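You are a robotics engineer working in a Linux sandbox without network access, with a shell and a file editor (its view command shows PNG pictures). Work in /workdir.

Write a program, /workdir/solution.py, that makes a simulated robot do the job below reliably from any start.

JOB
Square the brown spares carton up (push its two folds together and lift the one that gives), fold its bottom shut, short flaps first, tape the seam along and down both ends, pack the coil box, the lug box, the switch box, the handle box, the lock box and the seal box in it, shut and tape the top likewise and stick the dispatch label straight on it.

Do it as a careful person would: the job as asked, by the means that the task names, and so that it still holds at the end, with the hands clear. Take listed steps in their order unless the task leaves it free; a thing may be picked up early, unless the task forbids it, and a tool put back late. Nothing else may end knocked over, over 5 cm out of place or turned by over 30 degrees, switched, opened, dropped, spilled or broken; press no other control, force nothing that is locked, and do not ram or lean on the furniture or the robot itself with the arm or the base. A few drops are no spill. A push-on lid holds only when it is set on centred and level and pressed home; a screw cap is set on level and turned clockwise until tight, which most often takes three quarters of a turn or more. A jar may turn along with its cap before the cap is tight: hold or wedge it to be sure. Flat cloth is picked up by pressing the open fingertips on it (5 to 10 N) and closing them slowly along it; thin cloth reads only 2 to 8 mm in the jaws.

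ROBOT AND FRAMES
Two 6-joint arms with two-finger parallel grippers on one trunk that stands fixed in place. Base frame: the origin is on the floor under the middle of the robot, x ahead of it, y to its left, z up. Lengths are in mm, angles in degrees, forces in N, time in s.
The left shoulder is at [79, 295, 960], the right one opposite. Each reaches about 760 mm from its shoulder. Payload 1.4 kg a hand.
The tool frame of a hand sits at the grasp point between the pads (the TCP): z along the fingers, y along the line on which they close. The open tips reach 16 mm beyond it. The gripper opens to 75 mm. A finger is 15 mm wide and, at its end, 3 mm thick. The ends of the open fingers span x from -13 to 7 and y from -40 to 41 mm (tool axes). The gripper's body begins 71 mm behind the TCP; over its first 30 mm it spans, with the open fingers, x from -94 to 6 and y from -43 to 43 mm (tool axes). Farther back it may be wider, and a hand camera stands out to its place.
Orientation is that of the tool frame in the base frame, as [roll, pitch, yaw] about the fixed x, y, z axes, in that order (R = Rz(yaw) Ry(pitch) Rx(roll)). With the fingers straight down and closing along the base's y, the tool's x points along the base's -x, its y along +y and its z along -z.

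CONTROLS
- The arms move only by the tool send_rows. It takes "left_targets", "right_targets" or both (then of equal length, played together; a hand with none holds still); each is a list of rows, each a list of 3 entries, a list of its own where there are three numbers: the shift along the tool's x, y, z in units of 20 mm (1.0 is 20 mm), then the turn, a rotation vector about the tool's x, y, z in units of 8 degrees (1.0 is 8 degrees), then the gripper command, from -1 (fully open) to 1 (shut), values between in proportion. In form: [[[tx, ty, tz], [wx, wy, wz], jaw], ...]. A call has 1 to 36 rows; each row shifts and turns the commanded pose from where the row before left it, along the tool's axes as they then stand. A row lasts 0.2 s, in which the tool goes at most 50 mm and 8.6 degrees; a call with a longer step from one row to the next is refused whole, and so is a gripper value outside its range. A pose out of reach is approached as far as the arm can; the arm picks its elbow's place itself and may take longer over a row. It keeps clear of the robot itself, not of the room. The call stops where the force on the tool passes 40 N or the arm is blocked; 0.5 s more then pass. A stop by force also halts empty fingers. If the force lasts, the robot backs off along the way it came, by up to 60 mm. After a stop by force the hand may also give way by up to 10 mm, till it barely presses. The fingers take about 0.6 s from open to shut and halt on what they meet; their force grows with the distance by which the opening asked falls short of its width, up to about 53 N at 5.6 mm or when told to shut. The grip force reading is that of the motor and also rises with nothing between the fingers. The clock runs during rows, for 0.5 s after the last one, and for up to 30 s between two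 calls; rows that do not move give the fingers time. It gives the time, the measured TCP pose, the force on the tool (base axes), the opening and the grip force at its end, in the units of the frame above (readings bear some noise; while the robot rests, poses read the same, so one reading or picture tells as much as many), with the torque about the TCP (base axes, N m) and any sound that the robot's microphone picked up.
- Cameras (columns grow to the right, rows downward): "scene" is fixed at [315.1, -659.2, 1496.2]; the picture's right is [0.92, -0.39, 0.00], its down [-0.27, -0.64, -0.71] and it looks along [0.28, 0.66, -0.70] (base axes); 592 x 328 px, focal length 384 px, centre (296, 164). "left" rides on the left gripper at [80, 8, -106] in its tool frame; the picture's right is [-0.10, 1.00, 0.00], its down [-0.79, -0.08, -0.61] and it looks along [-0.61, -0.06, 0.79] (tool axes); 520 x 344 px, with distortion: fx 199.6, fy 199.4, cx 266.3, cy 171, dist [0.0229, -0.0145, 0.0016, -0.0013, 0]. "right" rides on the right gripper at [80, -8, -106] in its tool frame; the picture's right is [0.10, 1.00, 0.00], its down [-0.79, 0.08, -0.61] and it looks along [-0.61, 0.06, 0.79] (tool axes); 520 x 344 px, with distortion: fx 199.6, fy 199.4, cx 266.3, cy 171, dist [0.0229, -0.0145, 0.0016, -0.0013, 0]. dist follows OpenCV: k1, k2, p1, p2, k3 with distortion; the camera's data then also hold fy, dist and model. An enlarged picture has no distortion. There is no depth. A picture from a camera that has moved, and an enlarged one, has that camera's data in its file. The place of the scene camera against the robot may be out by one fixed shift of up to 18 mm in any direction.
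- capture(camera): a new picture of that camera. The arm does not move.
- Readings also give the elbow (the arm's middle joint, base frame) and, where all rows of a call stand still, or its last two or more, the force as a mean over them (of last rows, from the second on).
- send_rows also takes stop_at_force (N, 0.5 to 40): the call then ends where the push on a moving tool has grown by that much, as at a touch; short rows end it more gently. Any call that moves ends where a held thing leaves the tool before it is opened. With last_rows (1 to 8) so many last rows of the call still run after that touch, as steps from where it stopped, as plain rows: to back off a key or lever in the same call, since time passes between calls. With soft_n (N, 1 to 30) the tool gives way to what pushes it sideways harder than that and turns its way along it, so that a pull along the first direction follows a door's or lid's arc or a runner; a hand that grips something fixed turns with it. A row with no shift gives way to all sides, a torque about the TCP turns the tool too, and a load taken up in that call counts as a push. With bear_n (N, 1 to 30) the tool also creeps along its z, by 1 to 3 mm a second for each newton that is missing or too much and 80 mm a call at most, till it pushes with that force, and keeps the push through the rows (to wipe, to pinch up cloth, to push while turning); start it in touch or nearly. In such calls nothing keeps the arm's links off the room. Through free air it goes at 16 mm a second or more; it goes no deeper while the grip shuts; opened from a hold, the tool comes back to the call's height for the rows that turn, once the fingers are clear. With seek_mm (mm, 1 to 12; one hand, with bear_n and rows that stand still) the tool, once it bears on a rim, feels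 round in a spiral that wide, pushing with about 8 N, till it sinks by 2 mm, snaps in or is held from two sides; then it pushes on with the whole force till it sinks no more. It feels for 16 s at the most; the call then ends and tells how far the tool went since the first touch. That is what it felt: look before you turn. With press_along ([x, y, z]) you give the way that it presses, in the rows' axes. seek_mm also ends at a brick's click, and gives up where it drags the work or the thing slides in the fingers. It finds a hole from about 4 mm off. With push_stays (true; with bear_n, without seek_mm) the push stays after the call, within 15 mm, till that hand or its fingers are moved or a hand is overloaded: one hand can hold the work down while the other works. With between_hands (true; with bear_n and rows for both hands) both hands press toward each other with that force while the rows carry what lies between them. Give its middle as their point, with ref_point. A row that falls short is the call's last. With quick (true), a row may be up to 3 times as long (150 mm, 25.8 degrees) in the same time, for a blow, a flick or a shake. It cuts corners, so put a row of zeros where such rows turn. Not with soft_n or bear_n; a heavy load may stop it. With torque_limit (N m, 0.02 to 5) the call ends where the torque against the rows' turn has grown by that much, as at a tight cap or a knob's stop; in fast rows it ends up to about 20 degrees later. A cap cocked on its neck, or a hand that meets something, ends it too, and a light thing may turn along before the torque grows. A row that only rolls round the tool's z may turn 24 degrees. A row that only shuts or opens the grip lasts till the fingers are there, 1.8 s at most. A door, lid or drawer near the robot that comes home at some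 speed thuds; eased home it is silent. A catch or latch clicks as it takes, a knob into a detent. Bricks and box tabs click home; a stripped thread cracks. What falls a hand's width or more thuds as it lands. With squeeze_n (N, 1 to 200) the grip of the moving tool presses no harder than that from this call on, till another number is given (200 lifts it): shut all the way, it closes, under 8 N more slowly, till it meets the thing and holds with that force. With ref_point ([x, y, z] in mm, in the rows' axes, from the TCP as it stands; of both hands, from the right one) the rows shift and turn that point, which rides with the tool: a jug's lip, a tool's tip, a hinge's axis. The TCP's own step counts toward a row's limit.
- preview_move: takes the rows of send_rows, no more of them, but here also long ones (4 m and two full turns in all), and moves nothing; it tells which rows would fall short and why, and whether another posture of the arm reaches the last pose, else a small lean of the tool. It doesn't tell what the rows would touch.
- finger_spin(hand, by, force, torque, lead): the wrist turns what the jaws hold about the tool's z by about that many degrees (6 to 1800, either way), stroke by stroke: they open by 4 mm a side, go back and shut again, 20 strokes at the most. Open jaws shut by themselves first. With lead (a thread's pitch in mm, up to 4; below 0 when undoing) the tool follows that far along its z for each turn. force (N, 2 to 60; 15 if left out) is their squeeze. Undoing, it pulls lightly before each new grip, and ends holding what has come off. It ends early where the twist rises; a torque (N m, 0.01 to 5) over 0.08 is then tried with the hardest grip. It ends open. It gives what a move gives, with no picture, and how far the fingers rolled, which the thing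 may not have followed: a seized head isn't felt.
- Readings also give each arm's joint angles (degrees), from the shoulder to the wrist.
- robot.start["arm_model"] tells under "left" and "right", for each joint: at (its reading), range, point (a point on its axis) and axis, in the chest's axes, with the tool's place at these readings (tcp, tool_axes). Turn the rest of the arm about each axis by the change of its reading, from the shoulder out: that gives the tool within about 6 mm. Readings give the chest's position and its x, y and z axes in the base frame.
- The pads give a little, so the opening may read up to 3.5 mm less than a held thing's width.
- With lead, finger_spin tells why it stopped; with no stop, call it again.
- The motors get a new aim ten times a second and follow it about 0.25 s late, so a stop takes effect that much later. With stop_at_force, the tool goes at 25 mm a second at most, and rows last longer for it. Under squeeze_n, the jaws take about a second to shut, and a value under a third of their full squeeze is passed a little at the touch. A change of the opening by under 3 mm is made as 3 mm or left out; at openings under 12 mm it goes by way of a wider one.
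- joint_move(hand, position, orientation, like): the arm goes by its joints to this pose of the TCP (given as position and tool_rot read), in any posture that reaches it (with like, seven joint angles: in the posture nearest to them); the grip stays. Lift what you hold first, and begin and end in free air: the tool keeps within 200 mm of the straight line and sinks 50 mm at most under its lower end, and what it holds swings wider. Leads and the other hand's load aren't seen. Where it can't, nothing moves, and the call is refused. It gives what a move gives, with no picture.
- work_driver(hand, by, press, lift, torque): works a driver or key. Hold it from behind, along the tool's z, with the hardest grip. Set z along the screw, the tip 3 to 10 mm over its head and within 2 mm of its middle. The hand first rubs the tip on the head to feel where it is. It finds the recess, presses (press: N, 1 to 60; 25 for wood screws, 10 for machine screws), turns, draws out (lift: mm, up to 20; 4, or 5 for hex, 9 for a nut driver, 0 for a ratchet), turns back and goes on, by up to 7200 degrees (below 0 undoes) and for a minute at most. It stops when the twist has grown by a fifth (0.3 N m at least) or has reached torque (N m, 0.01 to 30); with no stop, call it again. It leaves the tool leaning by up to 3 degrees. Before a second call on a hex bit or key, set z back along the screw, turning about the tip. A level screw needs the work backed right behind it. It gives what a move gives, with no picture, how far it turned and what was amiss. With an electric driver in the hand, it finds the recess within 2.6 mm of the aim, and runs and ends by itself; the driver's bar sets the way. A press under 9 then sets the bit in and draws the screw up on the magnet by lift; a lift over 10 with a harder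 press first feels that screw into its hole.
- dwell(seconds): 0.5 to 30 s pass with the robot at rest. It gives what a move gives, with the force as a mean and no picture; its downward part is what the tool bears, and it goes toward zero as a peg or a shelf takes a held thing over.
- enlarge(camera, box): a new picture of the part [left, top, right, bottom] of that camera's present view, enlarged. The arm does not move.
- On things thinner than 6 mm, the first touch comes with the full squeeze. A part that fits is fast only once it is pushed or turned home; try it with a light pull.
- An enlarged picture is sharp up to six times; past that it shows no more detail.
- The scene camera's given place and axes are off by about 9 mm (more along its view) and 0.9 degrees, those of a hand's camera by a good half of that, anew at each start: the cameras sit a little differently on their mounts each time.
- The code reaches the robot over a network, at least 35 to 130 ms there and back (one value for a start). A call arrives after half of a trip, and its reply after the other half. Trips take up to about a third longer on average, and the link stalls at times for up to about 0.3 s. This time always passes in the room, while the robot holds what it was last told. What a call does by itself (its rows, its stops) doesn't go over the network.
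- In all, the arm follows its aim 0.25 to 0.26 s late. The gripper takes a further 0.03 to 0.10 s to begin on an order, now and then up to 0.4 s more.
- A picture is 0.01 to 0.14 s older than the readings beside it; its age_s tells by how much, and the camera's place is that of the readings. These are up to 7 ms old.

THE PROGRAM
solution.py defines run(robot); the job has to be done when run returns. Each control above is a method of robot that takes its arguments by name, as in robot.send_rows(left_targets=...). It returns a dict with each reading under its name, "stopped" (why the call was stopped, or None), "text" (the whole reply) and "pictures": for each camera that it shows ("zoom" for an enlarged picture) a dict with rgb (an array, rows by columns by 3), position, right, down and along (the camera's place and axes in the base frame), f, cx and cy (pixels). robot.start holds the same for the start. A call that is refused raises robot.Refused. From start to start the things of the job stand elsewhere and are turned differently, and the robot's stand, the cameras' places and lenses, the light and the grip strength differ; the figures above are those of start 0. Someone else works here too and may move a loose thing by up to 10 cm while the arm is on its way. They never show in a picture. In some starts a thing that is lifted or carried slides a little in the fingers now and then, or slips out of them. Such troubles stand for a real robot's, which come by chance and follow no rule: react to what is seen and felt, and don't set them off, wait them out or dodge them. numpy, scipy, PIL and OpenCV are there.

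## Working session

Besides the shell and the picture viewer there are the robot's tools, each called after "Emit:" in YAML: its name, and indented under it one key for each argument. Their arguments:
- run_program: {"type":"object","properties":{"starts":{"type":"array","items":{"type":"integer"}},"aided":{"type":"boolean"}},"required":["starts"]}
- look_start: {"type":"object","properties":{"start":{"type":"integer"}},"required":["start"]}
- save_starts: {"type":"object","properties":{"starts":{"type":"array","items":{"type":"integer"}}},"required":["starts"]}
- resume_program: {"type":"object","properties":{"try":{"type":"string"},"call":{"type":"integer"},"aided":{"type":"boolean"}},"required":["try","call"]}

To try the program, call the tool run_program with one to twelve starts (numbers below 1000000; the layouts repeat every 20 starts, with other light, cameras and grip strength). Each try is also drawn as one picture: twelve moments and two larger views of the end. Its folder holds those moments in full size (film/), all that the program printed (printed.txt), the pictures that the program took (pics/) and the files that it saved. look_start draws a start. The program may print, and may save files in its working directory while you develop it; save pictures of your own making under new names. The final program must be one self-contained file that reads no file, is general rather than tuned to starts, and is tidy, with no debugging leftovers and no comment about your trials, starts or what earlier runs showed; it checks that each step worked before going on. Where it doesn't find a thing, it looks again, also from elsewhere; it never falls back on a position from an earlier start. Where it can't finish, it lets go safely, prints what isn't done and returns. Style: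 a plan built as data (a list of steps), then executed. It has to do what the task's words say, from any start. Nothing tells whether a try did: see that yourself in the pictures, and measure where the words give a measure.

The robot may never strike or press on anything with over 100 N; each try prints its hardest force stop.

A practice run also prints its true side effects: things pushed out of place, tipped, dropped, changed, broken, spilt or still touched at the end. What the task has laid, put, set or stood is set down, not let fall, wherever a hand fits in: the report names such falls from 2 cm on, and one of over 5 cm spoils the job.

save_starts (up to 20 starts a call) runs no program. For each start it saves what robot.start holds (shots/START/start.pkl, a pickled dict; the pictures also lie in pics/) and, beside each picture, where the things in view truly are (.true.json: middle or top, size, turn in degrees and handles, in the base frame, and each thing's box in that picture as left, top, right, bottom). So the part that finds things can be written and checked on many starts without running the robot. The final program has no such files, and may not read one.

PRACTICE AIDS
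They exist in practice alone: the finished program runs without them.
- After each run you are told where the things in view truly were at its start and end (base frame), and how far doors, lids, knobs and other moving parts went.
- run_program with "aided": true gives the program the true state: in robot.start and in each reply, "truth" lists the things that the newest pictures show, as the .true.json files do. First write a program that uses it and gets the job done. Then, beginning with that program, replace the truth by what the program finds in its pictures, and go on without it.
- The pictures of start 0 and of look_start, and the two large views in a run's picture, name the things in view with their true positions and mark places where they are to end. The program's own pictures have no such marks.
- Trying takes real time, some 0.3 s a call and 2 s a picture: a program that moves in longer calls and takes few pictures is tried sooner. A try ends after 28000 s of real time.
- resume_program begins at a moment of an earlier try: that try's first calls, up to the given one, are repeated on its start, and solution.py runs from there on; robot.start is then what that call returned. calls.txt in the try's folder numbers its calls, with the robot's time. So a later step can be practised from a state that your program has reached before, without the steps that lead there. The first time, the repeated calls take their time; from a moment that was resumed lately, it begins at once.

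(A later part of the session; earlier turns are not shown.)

```bash
cd /workdir/dev; ls; wc -l src/*.py; cat src/90_plan.py; cat b.py; cat tail.py
```

```text
L.py
b.py
ba0.py
ba1.py
dry.py
dry2.py
e1.py
e10.py
e11.py
e12.py
e13.py
e14.py
e15.py
e2.py
e3.py
e4.py
e5.py
e6.py
e7.py
e8.py
e9.py
ed.py
f1.py
g1.py
g2.py
g3.py
go.py
kin.py
lay.py
lg
lib0.py
mk.sh
mont.py
ortho0.py
p1.py
p2.py
s1.py
src
t1.py
t2.py
t3.py
t4.py
tail.py
why.py
x_.py
y_.py
  145 src/10_geometry.py
  323 src/20_arm.py
  170 src/25_things.py
  140 src/30_camera.py
  155 src/35_finding.py
  144 src/37_calibration.py
  186 src/40_job.py
  145 src/50_boxes.py
  294 src/60_carton.py
  237 src/70_taping.py
   73 src/75_packing.py
   39 src/90_plan.py
 2051 total
# ---------------------------------------------------------------------------------------------------- the plan

class Step(NamedTuple):
    name: str
    act: Callable
    done: Callable    # looks or feels whether the step has worked
    args: tuple = ()
    tries: int = 4


PLAN = [
    Step('find everything', survey, all_found),
    Step('make room', make_room, room_made),
    Step('slide the flat carton into reach', slide_flat, flat_in_place),
    Step('push the folds together', open_up, opened),
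    Step('square the carton up', overbend, square),
    Step('turn its bottom up', stand_up, standing),
    Step('fold the short bottom flaps', fold_short, short_folded),
    Step('turn the carton for taping its bottom', lead, arrived, ('taping', 'front', 'back')),
    Step('fold the long bottom flaps', fold_long, long_folded),
    Step('fetch the tape gun', fetch_gun, has_gun),
    *(Step(f'tape the {name} of the bottom', tape, taped, (name,)) for name in STRETCHES),
    Step('lay the tape gun down', lay_gun_down, gun_down),
    Step('turn the carton back', lift_over, arrived, ('site',)),
    Step('lay it down', lay_down, lying),
    Step('stand it on its bottom', stand_up, standing),
    *(Step(f'pack the {name} box', pack, packed, (name,)) for name in ('coil', 'lug', 'switch', 'handle')),
    Step('bring the carton between the hands', lead, arrived, ('packing', 'left')),
    *(Step(f'pack the {name} box', pack, packed, (name,)) for name in ('lock', 'seal')),
    Step('fold the short top flaps', fold_short, short_folded),
    Step('turn the carton for taping its top', lift_over, arrived, ('taping',)),
    Step('fold the long top flaps', fold_long, long_folded),
    Step('fetch the tape gun again', fetch_gun, has_gun),
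    *(Step(f'tape the {name} of the top', tape, taped, (name,)) for name in STRETCHES),
    Step('lay the tape gun down again', lay_gun_down, gun_down),
    Step('put it back in its place', return_gun, gun_returned),
]


"b.py EXP [RUN CALL] : build a dev solution.py"
import sys,glob,base64,zlib
extra=''.join(a+'\n' for a in sys.argv if '=' in a); sys.argv=[a for a in sys.argv if '=' not in a]
src=''.join(open(f).read() for f in sorted(glob.glob('/workdir/dev/src/*.py')))
if sys.argv[1]=='final': out=src.rstrip()+'\n'
else:
    res=None
    if len(sys.argv)>2:
        d=glob.glob(f'/workdir/runs/{sys.argv[2]}'+('' if '_' in sys.argv[2] else '_*'))[0]; res=(int(sys.argv[3]),base64.b64encode(zlib.compress(open(f'{d}/state{sys.argv[3]}.pkl','rb').read())))
    out="__name__='L';"+src+f'RESUME={res!r}\n'+open('/workdir/dev/tail.py').read()+open('/workdir/dev/why.py').read()+open(f'/workdir/dev/{sys.argv[1]}.py').read()+extra
compile(out,'s','exec'); open('/workdir/solution.py','w').write(out)
# ---- dev harness
import sys,types,pickle,base64,zlib,time,traceback
np.set_printoptions(precision=1,suppress=True,linewidth=170)
def I(v): return '('+','.join('%d'%round(x) for x in v)+')'
_m=types.ModuleType('L'); _m.__dict__.update(globals()); sys.modules['L']=_m
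Rig.__getstate__=lambda s:{k:v for k,v in s.__dict__.items() if k not in('robot','reply')}
TRUTH={}; FRESH={}; LOG=[]; LOGF=open('log.txt','w',buffering=1); VIEWS=[]
def log(*a): print(*a,file=LOGF)
class Spy:
    def __init__(s,r,n): s.r=r; s.start=r.start; s.Refused=r.Refused; s.n=n; s.t=0; s.see(r.start)
    def see(s,r):
        T={t['name'].replace('brown spares ','').replace('carton ',''):t for t in r.get('truth',[])}; TRUTH.update(T); FRESH.update(T); return T
    def __getattr__(s,k):
        def f(**kw):
            s.n+=1; r=getattr(s.r,k)(**kw)
            if k in('send_rows','dwell'): FRESH.clear()
            T=s.see(r); s.t=r.get('t',s.t)
            ex={a:v for a,v in r.items() if not a.startswith(('left_','right_','chest')) and a not in('text','t','truth','pictures','arm_model') and 'joints allow' not in a and 'stopped in' not in a and 'so far' not in a and v is not None}
            if ex and ex.get('heard')!='rip' and k in('send_rows','dwell'): log('  !!',s.n,s.t,str(ex)[:200])
            LOG.append((s.n,k,{a:v for a,v in r.items() if a not in('text','pictures','truth')},T)); return r
        return f
def st():
    T=FRESH
    return ' '.join('%s=%d'%(''.join(w[0] for w in k.split()[:2]),t['now']) for k,t in sorted(T.items()) if 'now' in t and k!='back wall' and abs(t['now'])>=1 and not(k=='right wall' and 'left wall' in T))+(' c%s %d %d'%(I(T['carton']['centre']),T['carton']['yaw'],T['carton']['tilt']) if 'carton' in T else '')
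def show(rig,tag=''):
    log(tag,'#%d'%rig.robot.n,*['%s%s e%s F%s g%d'%(a.name[0],I(a.pose.p),I(a.pose.p-a.aim.pose.p),I(rig.reply[a.name+'_ft_force']),rig.opening(a)) for a in rig.arms],st())
_take=Cameras.take
def _spy_take(s,*a,**k):
    v=_take(s,*a,**k); v.n=s.rig.robot.n; VIEWS.append(v); return v
Cameras.take=_spy_take
def checkpoint(job,tag=''):
    job.rig.wait(.5); n=job.rig.robot.n; pickle.dump((job,TRUTH),open(f'state{n}.pkl','wb')); log('CHECKPOINT',n,tag,'t',job.rig.robot.t)
def dump(name,x): pickle.dump(x,open(name+'.pkl','wb'))
def run(robot):
    robot=Spy(robot,RESUME[0] if RESUME else 0)
    if RESUME:
        job,T=pickle.loads(zlib.decompress(base64.b64decode(RESUME[1]))); TRUTH.update({**T,**TRUTH}); job.rig.robot=robot; job.rig.note(robot.start)
    else: job=Job(robot)
    try: experiment(job)
    except Exception as e: log(traceback.format_exc()); print('EXC',repr(e)[:200])
    dump('log',LOG); dump('views',(VIEWS,TRUTH,job))
def report(job):
    c=job.carton; t=TRUTH['carton']
    if not hasattr(job,'G'):
        tc=vec(*t['centre'])+75*spin(Z,t['yaw'])@X; job.G=c.foot@Carton(tc[0],tc[1],t['yaw']).foot.inverse()
        log('   edge',job.edge,job.left_end,job.right_end,'gauge',I(c.foot.p-tc),*[a.offset for a in job.arms])
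    log('   seen',I((c.x,c.y,c.yaw)),'corner %d'%c.corner,'lying'*c.lying,I((c.front,c.right,c.back,c.left)),'| true',st())
    bad=[(n,I(job.G(TRUTH[n+' box']['centre'])-job.things[n].middle.p)) for n in BOXES if n in job.things and n+' box' in TRUTH and norm(job.G(TRUTH[n+' box']['centre'])-job.things[n].middle.p)>11]
    if bad: log('   boxes off',bad)
    if 'gun' in job.things and 'blue tape gun' in FRESH:
        t=FRESH['blue tape gun']; g=job.things['gun']; e=job.G(t['centre'])-g.middle((-37.5,-9.5,0))
        if norm(e)>7 or abs(g.yaw-t['yaw'])>3: log('   gun off',I(e),g.yaw,t['yaw'])
def _traced(f):
    def g(s,*a,**k):
        try: return f(s,*a,**k)
        finally:
            if VERBOSE: show(s,'    '+f.__name__)
    return g
VERBOSE=0
Rig.move=_traced(Rig.move)
_wait=Rig.wait
def _w(s,t):
    _wait(s,t)
    if t>3: show(s,'    wait')
Rig.wait=_w
_report=report
def report(job):
    _report(job)
    if job.packed and 'inside' in TRUTH:
        t=TRUTH['inside']; F=Pose(vec(*t['top']),spin(Z,job.carton.yaw+wrap(t['yaw']-job.carton.yaw,180)))
        log('   carton err',I((job.carton.foot.p-job.G(F.p))[:2]),'in:',*['%s%s%d%s/%s'%(n[:2],I(F.local(vec(*b['centre']))-BOXES[n][1][2]/2*Z),wrap(b['yaw']-t['yaw']-90,180),' T%d'%b['tilt'] if b['tilt']>3 else '',I(job.packed[n].foot.p[:2])) for n in BOXES if n in job.packed for b in [TRUTH[n+' box']]])
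```

```bash
cd /workdir/dev; cat src/70_taping.py; cat L.py
```

```text
# ------------------------------------------------------------------------------------------------- the tape gun

GUN_WEIGHT, GUN_CENTRE, HANDLE = 4.0, vec(-18, -15, 0), vec(-85, -27, -3)
GUN_BALLS = ([(x, -27, 0, 17) for x in (-180, -150, -120)] + [(30 * cos(a), 30 * sin(a), 0, 33) for a in range(0, 360, 60)]
             + [(x, y, z, r) for x, y, r in ((72, -45, 22), (104, -60, 14)) for z in (-15, 15)])
TAPING_GRIP = Pose(HANDLE, fingers(0, 15, 180))
TURNING_GRIPS = [Pose(HANDLE, fingers(0, lean)) for lean in (0, 10, 20, 30)]


@dataclass(frozen=True)
class HeldGun:
    """The gun in a tool, by how far it has shifted and turned in the jaws."""
    tool: Pose
    x: float = 0.0
    z: float = 0.0
    roll: float = 0.0
    pitch: float = 0.0

    @property
    def in_tool(self):
        slip = Pose(HANDLE + (self.x, 0, self.z), spin(Y, self.pitch) @ spin(X, self.roll)) @ Pose(-HANDLE)
        return TAPING_GRIP.inverse() @ slip

    def solids(self):
        return Gun.outline(self.tool @ self.in_tool)


def gun_load(in_tool):
    return Load(tuple(placed(in_tool, GUN_BALLS)), GUN_WEIGHT, in_tool(GUN_CENTRE))


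def locate_gun(job):
    views = []
    for q in SURVEY[:2]:
        job.swing(job.right, q)
        views.append(job.cameras.take(job.right))
    job.things['gun'] = find_gun(views + [job.cameras.take()])
    return job.things['gun']


def handle_way(job, grip, *places):
    """The way to the gun's handle in one place and on to further ones."""
    aims = [Aim(place.middle @ grip) for place in places]
    return Way(job.right, [aims[0].shifted(70 * Z), *aims, aims[-1].shifted(70 * Z)], 62, note=grip)


def grasp_gun(job, way):
    """Take hold of the handle after a last look at it."""
    planned = job.things['gun']
    job.begin(way)
    evidence = Evidence([job.cameras.take(job.right)], 'tape blue', 'table')
    gun = evidence.fit([planned], x=4, y=4, yaw=2)
    if evidence.support(gun) < 0.8 or not gun.is_near(planned, 15, 8):
        raise Trouble('the tape gun has been moved')
    grasp = Aim(gun.middle @ way.note)
    job.rig.move({job.right: [grasp.shifted(35 * Z), grasp]}, 15)
    job.rig.settle(job.right)
    if not 18 < job.rig.grip(job.right, 0) < 32:
        raise Trouble('the jaws missed the handle')


def shift_gun(job, goal):
    """Lead the gun over the table to another place."""
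    ways = [handle_way(job, grip, job.things['gun'], goal) for grip in TURNING_GRIPS]
    way = needed(job.choose(ways, ['gun']), 'turn the tape gun')
    grasp_gun(job, way)
    job.right.load = gun_load(way.note.inverse())
    job.rig.move({job.right: [aim.shifted(10 * Z) for aim in (job.right.aim, way.aims[-2])]}, 12)
    release_gun(job, way, goal)


def release_gun(job, way, place):
    job.rig.settle(job.right)
    job.rig.move({job.right: [way.aims[-2]]}, 6)
    weight, job.right.load = job.right.load, Load()
    lever = job.right.aim.pose.R @ weight.centre
    job.right.aim = Aim(job.right.aim.pose, weight.weight * Z, np.cross(lever, weight.weight * Z) / 1000)
    job.rig.move({job.right: [way.aims[-2]]}, 6)
    job.rig.grip(job.right, way.gap)
    job.follow([way], -1, speed=20)
    job.things['gun'] = place


def handy_place(job):
    """A place near its own where the gun can be taken and left with the grip for taping."""
    home = job.gun_place
    places = [(home.moved_to(home.x + x, home.y + y, home.yaw + turn), norm(vec(x, y)) / 200 + turn / 150)
              for x, y, turn in itertools.product((0, -25, -50), (0, 25, 50, 75), range(0, 61, 10))]
    ways = [handle_way(job, TAPING_GRIP, place)._replace(cost=cost, note=place) for place, cost in places
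            if place.x > job.edge + 80]
    return needed(job.choose(ways, ['gun'], []), 'take the tape gun').note


def fetch_gun(job):
    if job.rate(handle_way(job, TAPING_GRIP, locate_gun(job)), ['gun']) < 0.2:
        shift_gun(job, handy_place(job))
    grasp_gun(job, handle_way(job, TAPING_GRIP, job.things['gun']))
    del job.things['gun']
    job.held_gun = HeldGun(job.right.pose)
    job.right.load = gun_load(job.held_gun.in_tool)
    job.rig.move({job.right: [job.right.aim.shifted(90 * Z)]}, 12)
    job.rest(job.right)


def see_held_gun(job):
    """See how the gun sits in the jaws."""
    if not has_gun(job):
        raise Trouble('the tape gun has slipped out of the jaws')
    job.right.load = job.right.load._replace(balls=())
    guess = replace(job.held_gun, tool=job.right.pose)
    evidence = Evidence(job.look(guess, 20, (None, job.right)), 'tape blue', 'table carton pale dark')
    job.held_gun = evidence.fit([guess], x=3, z=3, roll=2, pitch=2)
    job.right.load = gun_load(job.held_gun.in_tool)


def has_gun(job):
    return job.right.load.weight > 0 and job.rig.opening(job.right) > 15


def lay_gun_down(job):
    place = handy_place(job)
    see_held_gun(job)
    way = handle_way(job, job.held_gun.in_tool.inverse(), place)
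    job.begin(way)
    job.rig.move({job.right: [way.aims[1].shifted(12 * Z)]}, 12)
    release_gun(job, way, place)


def gun_down(job):
    return not job.right.load.weight and locate_gun(job).is_near(handy_place(job), 40, 20)


def return_gun(job):
    if not job.things['gun'].is_near(job.gun_place, 15, 8):
        shift_gun(job, job.gun_place)


def gun_returned(job):
    return locate_gun(job).is_near(job.gun_place, 20, 12)


# ------------------------------------------------------------------------------------------------------ taping

ROLLING_FORCE = 7
ROLLING = LONG_HINGE + BOARD / 2 + ROLLER_RADIUS    # the height of the roller's axis on the seam
BESIDE = LENGTH / 2 + BOARD + ROLLER_RADIUS         # and how far out it is on an end wall


class Stretch(NamedTuple):
    """A part of the tape's course: where the roller's axis goes in the carton's frame and how the gun leans there."""
    start: np.ndarray
    end: np.ndarray
    normal: np.ndarray
    leans: tuple


STRETCHES = {'right half': Stretch(vec(106, 0, ROLLING), vec(0, 0, ROLLING), Z, (-10, -25, 5)),
             'left half': Stretch(vec(10, 0, ROLLING), vec(-106, 0, ROLLING), Z, (10, 0, 20)),
             'right end': Stretch(vec(BESIDE, 0, -2), vec(BESIDE, 0, 43), X, (-22, -32, -15)),
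             'left end': Stretch(vec(-BESIDE, 0, 43), vec(-BESIDE, 0, -2), -X, (58, 50, 42, 36))}


def rolling_ways(job, stretch):
    middle, gun = job.carton.middle, job.held_gun.in_tool
    normal = middle.R @ stretch.normal
    for rank, lean in enumerate(stretch.leans):
        R = middle.R @ spin(Y, -lean) @ np.column_stack([-Z, X, -Y]) @ gun.R.T
        first, last = (Aim.at(middle(point), R, -ROLLING_FORCE * normal, gun(ROLLER)) for point in stretch[:2])
        aims = [first.relaxed().shifted(25 * normal), first.relaxed(), first, last, last.relaxed(),
                last.relaxed().shifted(25 * normal)]
        yield Way(job.right, aims, cost=rank / 10, note=lean)


def shutting_ways(job):
    """Ways to press both long flaps down with the open left hand."""
    for lean in (38, 46, 54):
        R = fingers(job.carton.yaw, lean)
        aims = [Aim.against(job.carton.lid((-64, 0, height)), R, -Z, force)
                for height, force in ((75, 0), (40, 0), (20, 10), (0, 20), (0, 24), (0, 18))]
        if job.carton.front == 90:
            aims[2:5] = aims[5].relaxed(), aims[5], aims[5]
        yield Way(job.left, aims, OPEN, lean / 100)


def steadying_ways(job):
    """Ways to hold the carton down by its back flap."""
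    for along, toe, lean in itertools.product((0, 30, 60), (0, 25, 50, 75), (35, 50, 62)):
        press = Aim.against(job.carton.lid((along, 52, 0)), fingers(job.carton.yaw - toe, lean), -Z, 18)
        yield Way(job.left, [press.relaxed().shifted(40 * Z), press.relaxed()] + [press] * 4, cost=lean / 200 + along / 300, note=(along, toe, lean))


def tape(job, name):
    """Roll a stretch of tape on while the left hand holds the carton down."""
    stretch, rig = STRETCHES[name], job.rig
    holds = steadying_ways(job) if name.startswith('left') else shutting_ways(job)
    hold, way = needed(job.choose_pair([*holds, *rolling_ways(job, stretch)], ['carton']), f'tape the {name}')
    job.begin(*[way] * (job.carton.front == 90), hold)
    job.follow([hold], 1, speed=10)
    job.update_carton(front=90, back=90, left=90, right=90)
    job.begin(way)
    see_held_gun(job)
    _, touch, first, last, *leaving = next(rolling_ways(job, stretch._replace(leans=[way.note]))).aims
    pressed = hold.aims[-1]
    braced = Aim.at(pressed.pose(TIP), pressed.pose.R, pressed.force - 0.6 * first.force * (1, 1, 0))
    rig.move({job.left: [pressed, braced], job.right: [touch, first]}, 8)
    normal, count = unit(first.force), int(norm(stretch.end - stretch.start) / 18) + 2
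    stroke = [first.towards(last, share) for share in (*np.linspace(0, 1, count), 1)]
    rig.track({job.right: stroke}, 8, job.held_gun.in_tool(ROLLER), np.eye(3) - np.outer(normal, normal))
    rig.move({job.left: [pressed], job.right: leaving}, 10)
    rig.move({job.left: [pressed.relaxed(), hold.aims[0]]}, 12)


def taped_share(job, stretch):
    """The share of a stretch that some camera sees in a stronger colour than the card beside it."""
    middle = job.carton.middle
    along = np.linspace(stretch.start, stretch.end, 13)[1:-1, None] - ROLLER_RADIUS * stretch.normal
    points = middle(along + vec(-11, 11, -42, 42)[:, None] * Y)
    seen = []
    for view in job.look(job.carton, 0):
        if unit(view.pose.p - points[0, 0]) @ middle.R @ stretch.normal > 0.08:
            red, green, blue = np.moveaxis(view.sample(cv2.blur(view.rgb, (3, 3)), points) + 1, -1, 0)
            tint = np.log(red ** 2 / green / blue)
            seen.append((tint[:, :2].min(axis=1) - tint[:, 2:].mean(axis=1)) * view.sample(view.free, points).min(axis=1))
    log('   tint',*[I(100*s) for s in seen])
    return np.mean(np.max(seen, axis=0) > 0.12) if seen else 0


def taped(job, name):
    if name == 'right half':
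        carton = see_carton(job, [replace(job.carton, front=55, back=55)], corner=2)
        if carton.front < 90:
            return False
    else:
        see_carton(job)
    return taped_share(job, STRETCHES[name]) > 0.8


import glob,pickle,json,sys,os,time
exec(compile(''.join(open(f).read() for f in sorted(glob.glob('/workdir/dev/src/*.py'))),'src','exec'))
np.set_printoptions(precision=1,suppress=True,linewidth=170)
def I(v): return '('+','.join('%d'%round(x) for x in v)+')'
def loadviews(run): return pickle.load(open(glob.glob(f'/workdir/runs/{run}'+('' if '_' in run else '_*'))[0]+'/views.pkl','rb'))
def mont(ims,cols,sc=1,out='/workdir/pics/m.png'):
    ims=[cv2.resize(i,None,fx=sc,fy=sc,interpolation=cv2.INTER_AREA if sc<1 else cv2.INTER_CUBIC) for i in ims]; ims=[i if i.ndim==3 else np.dstack([i]*3) for i in ims]
    H=max(i.shape[0] for i in ims);W=max(i.shape[1] for i in ims); M=np.zeros(((len(ims)+cols-1)//cols*H,cols*W,3),np.uint8)
    for k,i in enumerate(ims): M[k//cols*H:k//cols*H+i.shape[0],k%cols*W:k%cols*W+i.shape[1]]=i
    cv2.imwrite(out,M[:,:,::-1])
EDG=[(a,b) for a in range(8) for b in range(a) if bin(a^b).count('1')==1]
def draw(v,blocks,k=1,col=(255,0,0),im=None):
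    im=cv2.resize(v.rgb,None,fx=k,fy=k,interpolation=cv2.INTER_CUBIC) if im is None else im
    for b in blocks:
        if (v.pose.local(b.corners())[:,2]<10).any(): continue
        P=(((v.project(b.corners())+.5)*k-.5)*16).round().astype(int)
        for i,j in EDG: cv2.line(im,tuple(map(int,P[i])),tuple(map(int,P[j])),col,1,cv2.LINE_AA,4)
    return im
def tblock(t): return Block(Pose(vec(*t['centre']),spin(Z,t['yaw'])),vec(*t['size'])/2)
log=print
exec(open('/workdir/dev/why.py').read()); WHY=1
def state(run,n):
    "a job from a checkpoint whose arms go where they are told"
    j,T=pickle.load(open(glob.glob(f'/workdir/runs/{run}'+('' if '_' in run else '_*'))[0]+f'/state{n}.pkl','rb')); j.T=T; ideal(j); return j
def ideal(j):
    def send(commands,**k):
        for a,p in commands.items(): a.command=a.reading=p[-1]
    j.rig.send=send; j.rig.wait=lambda s:0
    globals().update(see_carton=lambda job,*a,**k:(job.rest(),job.carton)[1], locate_box=lambda job,n:job.things[n])
def calls(run,a,b):
    for n,k,r,T in pickle.load(open(glob.glob(f'/workdir/runs/{run}'+('' if '_' in run else '_*'))[0]+'/log.pkl','rb')):
        if a<=n<=b and k in('send_rows','dwell'): print(n,r['t'],*[h[0]+I(r[h+'_position'])+I(r[h+'_ft_force']) for h in('left','right')],T.get('carton',{}).get('centre'),r.get('heard',''))
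def ideal_gun(j):
    def grasp(job,way): job.begin(way); job.rig.move({job.right:way.aims[1:2]})
    globals().update(locate_gun=lambda job:job.things['gun'],grasp_gun=grasp); j.rig.opening=lambda a:25
def dry(j,a,b=None):
    ideal_gun(j); globals().update(see_held_gun=lambda job:0)
    for k,s in list(enumerate(PLAN))[a:b]:
        if WHY: print(k,s.name)
        j.rest(); s.act(j,*s.args)
def ideal_boxes(j):
    op={}
    def grip(a,gap,squeeze=200):
        a.gap=gap; w=gap
        if squeeze==BOX_SQUEEZE:
            b=min((j.things[n] for n in BOXES if n in j.things),key=lambda b:norm(b.middle.p-a.aim.pose.p)); w=b.size[int(abs(a.aim.pose.R[:,1]@b.foot.R[:,1])>.7)]
        elif gap==0: w=25
        op[a]=w; return w
    j.rig.grip=grip; j.rig.opening=lambda a:op.get(a,25)
def dry(j,a,b=None):
    ideal_gun(j); ideal_boxes(j); globals().update(see_held_gun=lambda job:0)
    for k,s in list(enumerate(PLAN))[a:b]:
        j.k=k
        if WHY: print(k,s.name)
        j.rest(); s.act(j,*s.args)
```

```bash
cd /workdir/dev; cat go.py why.py lg ed.py; python3 b.py go 057 749
```

```text
STOP=99
FROM=None
def experiment(job):
    if FROM is not None: job.step=FROM
    while getattr(job,'step',0)<min(STOP,len(PLAN)):
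        job.step=getattr(job,'step',0); s=PLAN[job.step]
        for job.attempt in range(TRIES):
            log('==',job.step,s.name,job.attempt); t=time.process_time()
            s.act(job,*s.args); ok=s.done(job,*s.args); report(job); log('   ok',ok,'cpu',round(time.process_time()-t))
            if ok: break
        else: print('FAILED',s.name); return
        job.step+=1; checkpoint(job,s.name)
TRIES=1
def why(j,w,touching=(),scenes=None):
    a=w.arm; q=w.joints(); B=a.balls(q,w.gap); b=a.balls(q,w.gap,Load())[:,FINGER_ENDS:]; m=np.minimum(q-JOINT_LOW,JOINT_HIGH-q); o=j.rig.other(a)
    near=min([(clearance(B,t.blocks()).min(),n) for n,t in j.things.items() if n not in touching]+[(99,'')])
    own=[clearance(x,s) for x,s in zip(b,scenes)] if scenes else clearance(b,[k for n in touching for k in j.things[n].blocks()]) if touching else []
    return f'{a.name[0]} {w.note if type(w.note) is tuple else ""} cost{w.cost:.2f} margin{I(m.min(1))} q{m.min(0).argmin()+1} {near[1]}={near[0]:.0f} table={clearance(b,[j.table]).min():.0f} own{I(own)} sep={separation(B,o.balls(o.q)).min():.0f}'
def _why(f):
    def g(j,ways,touching=(),scenes=None,**k):
        ways=list(ways); r=f(j,ways,touching,scenes,**k)
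        if r is None and touching and ways:
            for a in j.arms:
                ws=[w for w in ways if w.arm is a]
                if ws: log('   NO WAY',why(j,max(ws,key=lambda w:j.rate(w,touching,scenes)),touching,scenes))
        elif r is not None and WHY:
            for w in ([r] if isinstance(r,Way) else r): log('   way',why(j,w,touching,scenes))
        return r
    return g
WHY=0
Job.choose=_why(Job.choose); Job.choose_pair=_why(Job.choose_pair)
#!/bin/bash
n=$(ls /workdir/runs | tail -1 | cut -c1-3); for d in /workdir/runs/${1:-$n}_*; do echo "# $d"; cut -c1-${W:-200} $d/log.txt | grep -v '^ *\^' | tail -${N:-60}; done
import glob
def sub(a,b,n=1):
    hits=[f for f in glob.glob('/workdir/dev/src/*.py') if a in open(f).read()]
    c=sum(open(f).read().count(a) for f in hits)
    assert c==n or (n==0 and c),(c,a)
    for f in hits: s=open(f).read(); open(f,'w').write(s.replace(a,b))
def redef(start,new):
    "replace the def/class that begins with `start` (with its indentation)"
    hits=[f for f in glob.glob('/workdir/dev/src/*.py') if '\n'+start in open(f).read()]; assert len(hits)==1,(hits,start)
    L=open(hits[0]).read().split('\n'); ii=[i for i,l in enumerate(L) if l.startswith(start)]; assert len(ii)==1; i=ii[0]; ind=len(start)-len(start.lstrip()); j=i+1
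    while j<len(L) and (not L[j].strip() or len(L[j])-len(L[j].lstrip())>ind): j+=1
    if new:
        while not L[j-1].strip(): j-=1
    open(hits[0],'w').write('\n'.join(L[:i]+(new.strip('\n').split('\n') if new else [])+L[j:]))
```

Emit:
resume_program:
  try: "057_start0"
  call: 749
  aided: true

```text
start 0: the program ran to its end; ended at 1223 s after 0 calls; force stops 0; side effects: spares gun is still touched; picture: runs/058_start0/film.png
truly, at the start (base frame, mm): brown spares carton middle [493.0, -65.0, 742.0], turned -75.0 degrees; coil box middle [620.0, 199.0, 759.0], turned -93.0 degrees; brown spares carton inside top [450.0, -76.0, 818.0], turned -75.0 degrees; lug box middle [615.0, 103.0, 757.0], turned 108.0 degrees; switch box middle [524.0, 132.0, 755.0], turned -177.0 degrees; handle box middle [436.0, 208.0, 754.0], turned -80.0 degrees; lock box middle [573.0, 320.0, 753.0], turned -13.0 degrees; seal box middle [492.0, 302.0, 752.0], turned -3.0 degrees; dispatch label middle [725.0, 154.0, 815.0], turned -79.0 degrees; brown spares carton front bottom flap middle [407.0, -88.0, 742.0], turned to 0.0 degrees (shut 90.0, open 0.0); brown spares carton left bottom flap middle [402.0, -53.0, 748.0], turned to 0.0 degrees (shut 90.0, open 0.0); brown spares carton back bottom flap middle [445.0, -233.0, 751.0], turned to 0.0 degrees (shut 90.0, open 0.0); brown spares carton left wall middle [484.0, -31.0, 748.0], turned to 2.0 degrees (shut 90.0, open 0.0); brown spares carton back wall middle [531.0, -210.0, 751.0], turned to 178.0 degrees (shut 90.0, open 0.0); brown spares carton left top flap middle [567.0, -10.0, 748.0], turned to 0.0 degrees (shut 90.0, open 0.0); brown spares carton front top flap middle [579.0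, -43.0, 742.0], turned to 0.0 degrees (shut 90.0, open 0.0)
truly, at the end (base frame, mm): brown spares carton middle [485.0, -71.0, 792.0], turned -43.0 degrees; coil box middle [411.0, -150.0, 764.0], turned 46.0 degrees; lug box middle [460.0, -107.0, 762.0], turned 49.0 degrees; lock box middle [471.0, -202.0, 760.0], turned -131.0 degrees; seal box middle [512.0, -157.0, 759.0], turned -132.0 degrees; dispatch label middle [725.0, 154.0, 815.0], turned -79.0 degrees; blue tape gun middle [384.0, -538.0, 976.0], turned 42.0 degrees; brown spares carton left top flap middle [378.0, -76.0, 841.0], turned to 87.7 degrees (shut 90.0, open 0.0); brown spares carton left wall middle [351.0, -50.0, 792.0], turned to 90.6 degrees (shut 90.0, open 0.0); brown spares carton back top flap middle [400.0, -160.0, 866.0], turned to 53.1 degrees (shut 90.0, open 0.0); brown spares carton right top flap middle [486.0, -177.0, 841.0], turned to 87.7 degrees (shut 90.0, open 0.0); brown spares carton front top flap middle [465.0, -93.0, 866.0], turned to 53.2 degrees (shut 90.0, open 0.0); brown spares carton right wall middle [514.0, -203.0, 792.0], turned to 90.6 degrees (shut 90.0, open 0.0); brown spares carton back wall middle [379.0, -182.0, 792.0], turned to 89.4 degrees (shut 90.0, open 0.0)
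truly, parts that move: brown spares carton front bottom flap turns from 90 (shut) to 0 (open) degrees: 0 at the start, 0 to 90.2 on the way, 90 at the end; brown spares carton left bottom flap turns from 90 (shut) to 0 (open) degrees: 0 at the start, 0 to 89.9 on the way, 89.7 at the end; brown spares carton back bottom flap turns from 90 (shut) to 0 (open) degrees: 0 at the start, 0 to 0 on the way, 0 at the end; brown spares carton left wall turns from 90 (shut) to 0 (open) degrees: 2 at the start, 2 to 90.6 on the way, 90.6 at the end; brown spares carton back wall turns from 90 (shut) to 0 (open) degrees: 178 at the start, 89.4 to 178 on the way, 89.4 at the end; brown spares carton left top flap turns from 90 (shut) to 0 (open) degrees: 0 at the start, -4.3 to 143.5 on the way, 87.7 at the end; brown spares carton front top flap turns from 90 (shut) to 0 (open) degrees: 0 at the start, -0.9 to 90.3 on the way, 53.2 at the end; brown spares carton back top flap turns from 90 (shut) to 0 (open) degrees: 0.9 at the start, 0.9 to 90.3 on the way, 53.1 at the end
EXC TypeError("can't multiply sequence by non-int of type 'numpy.bool'")
```

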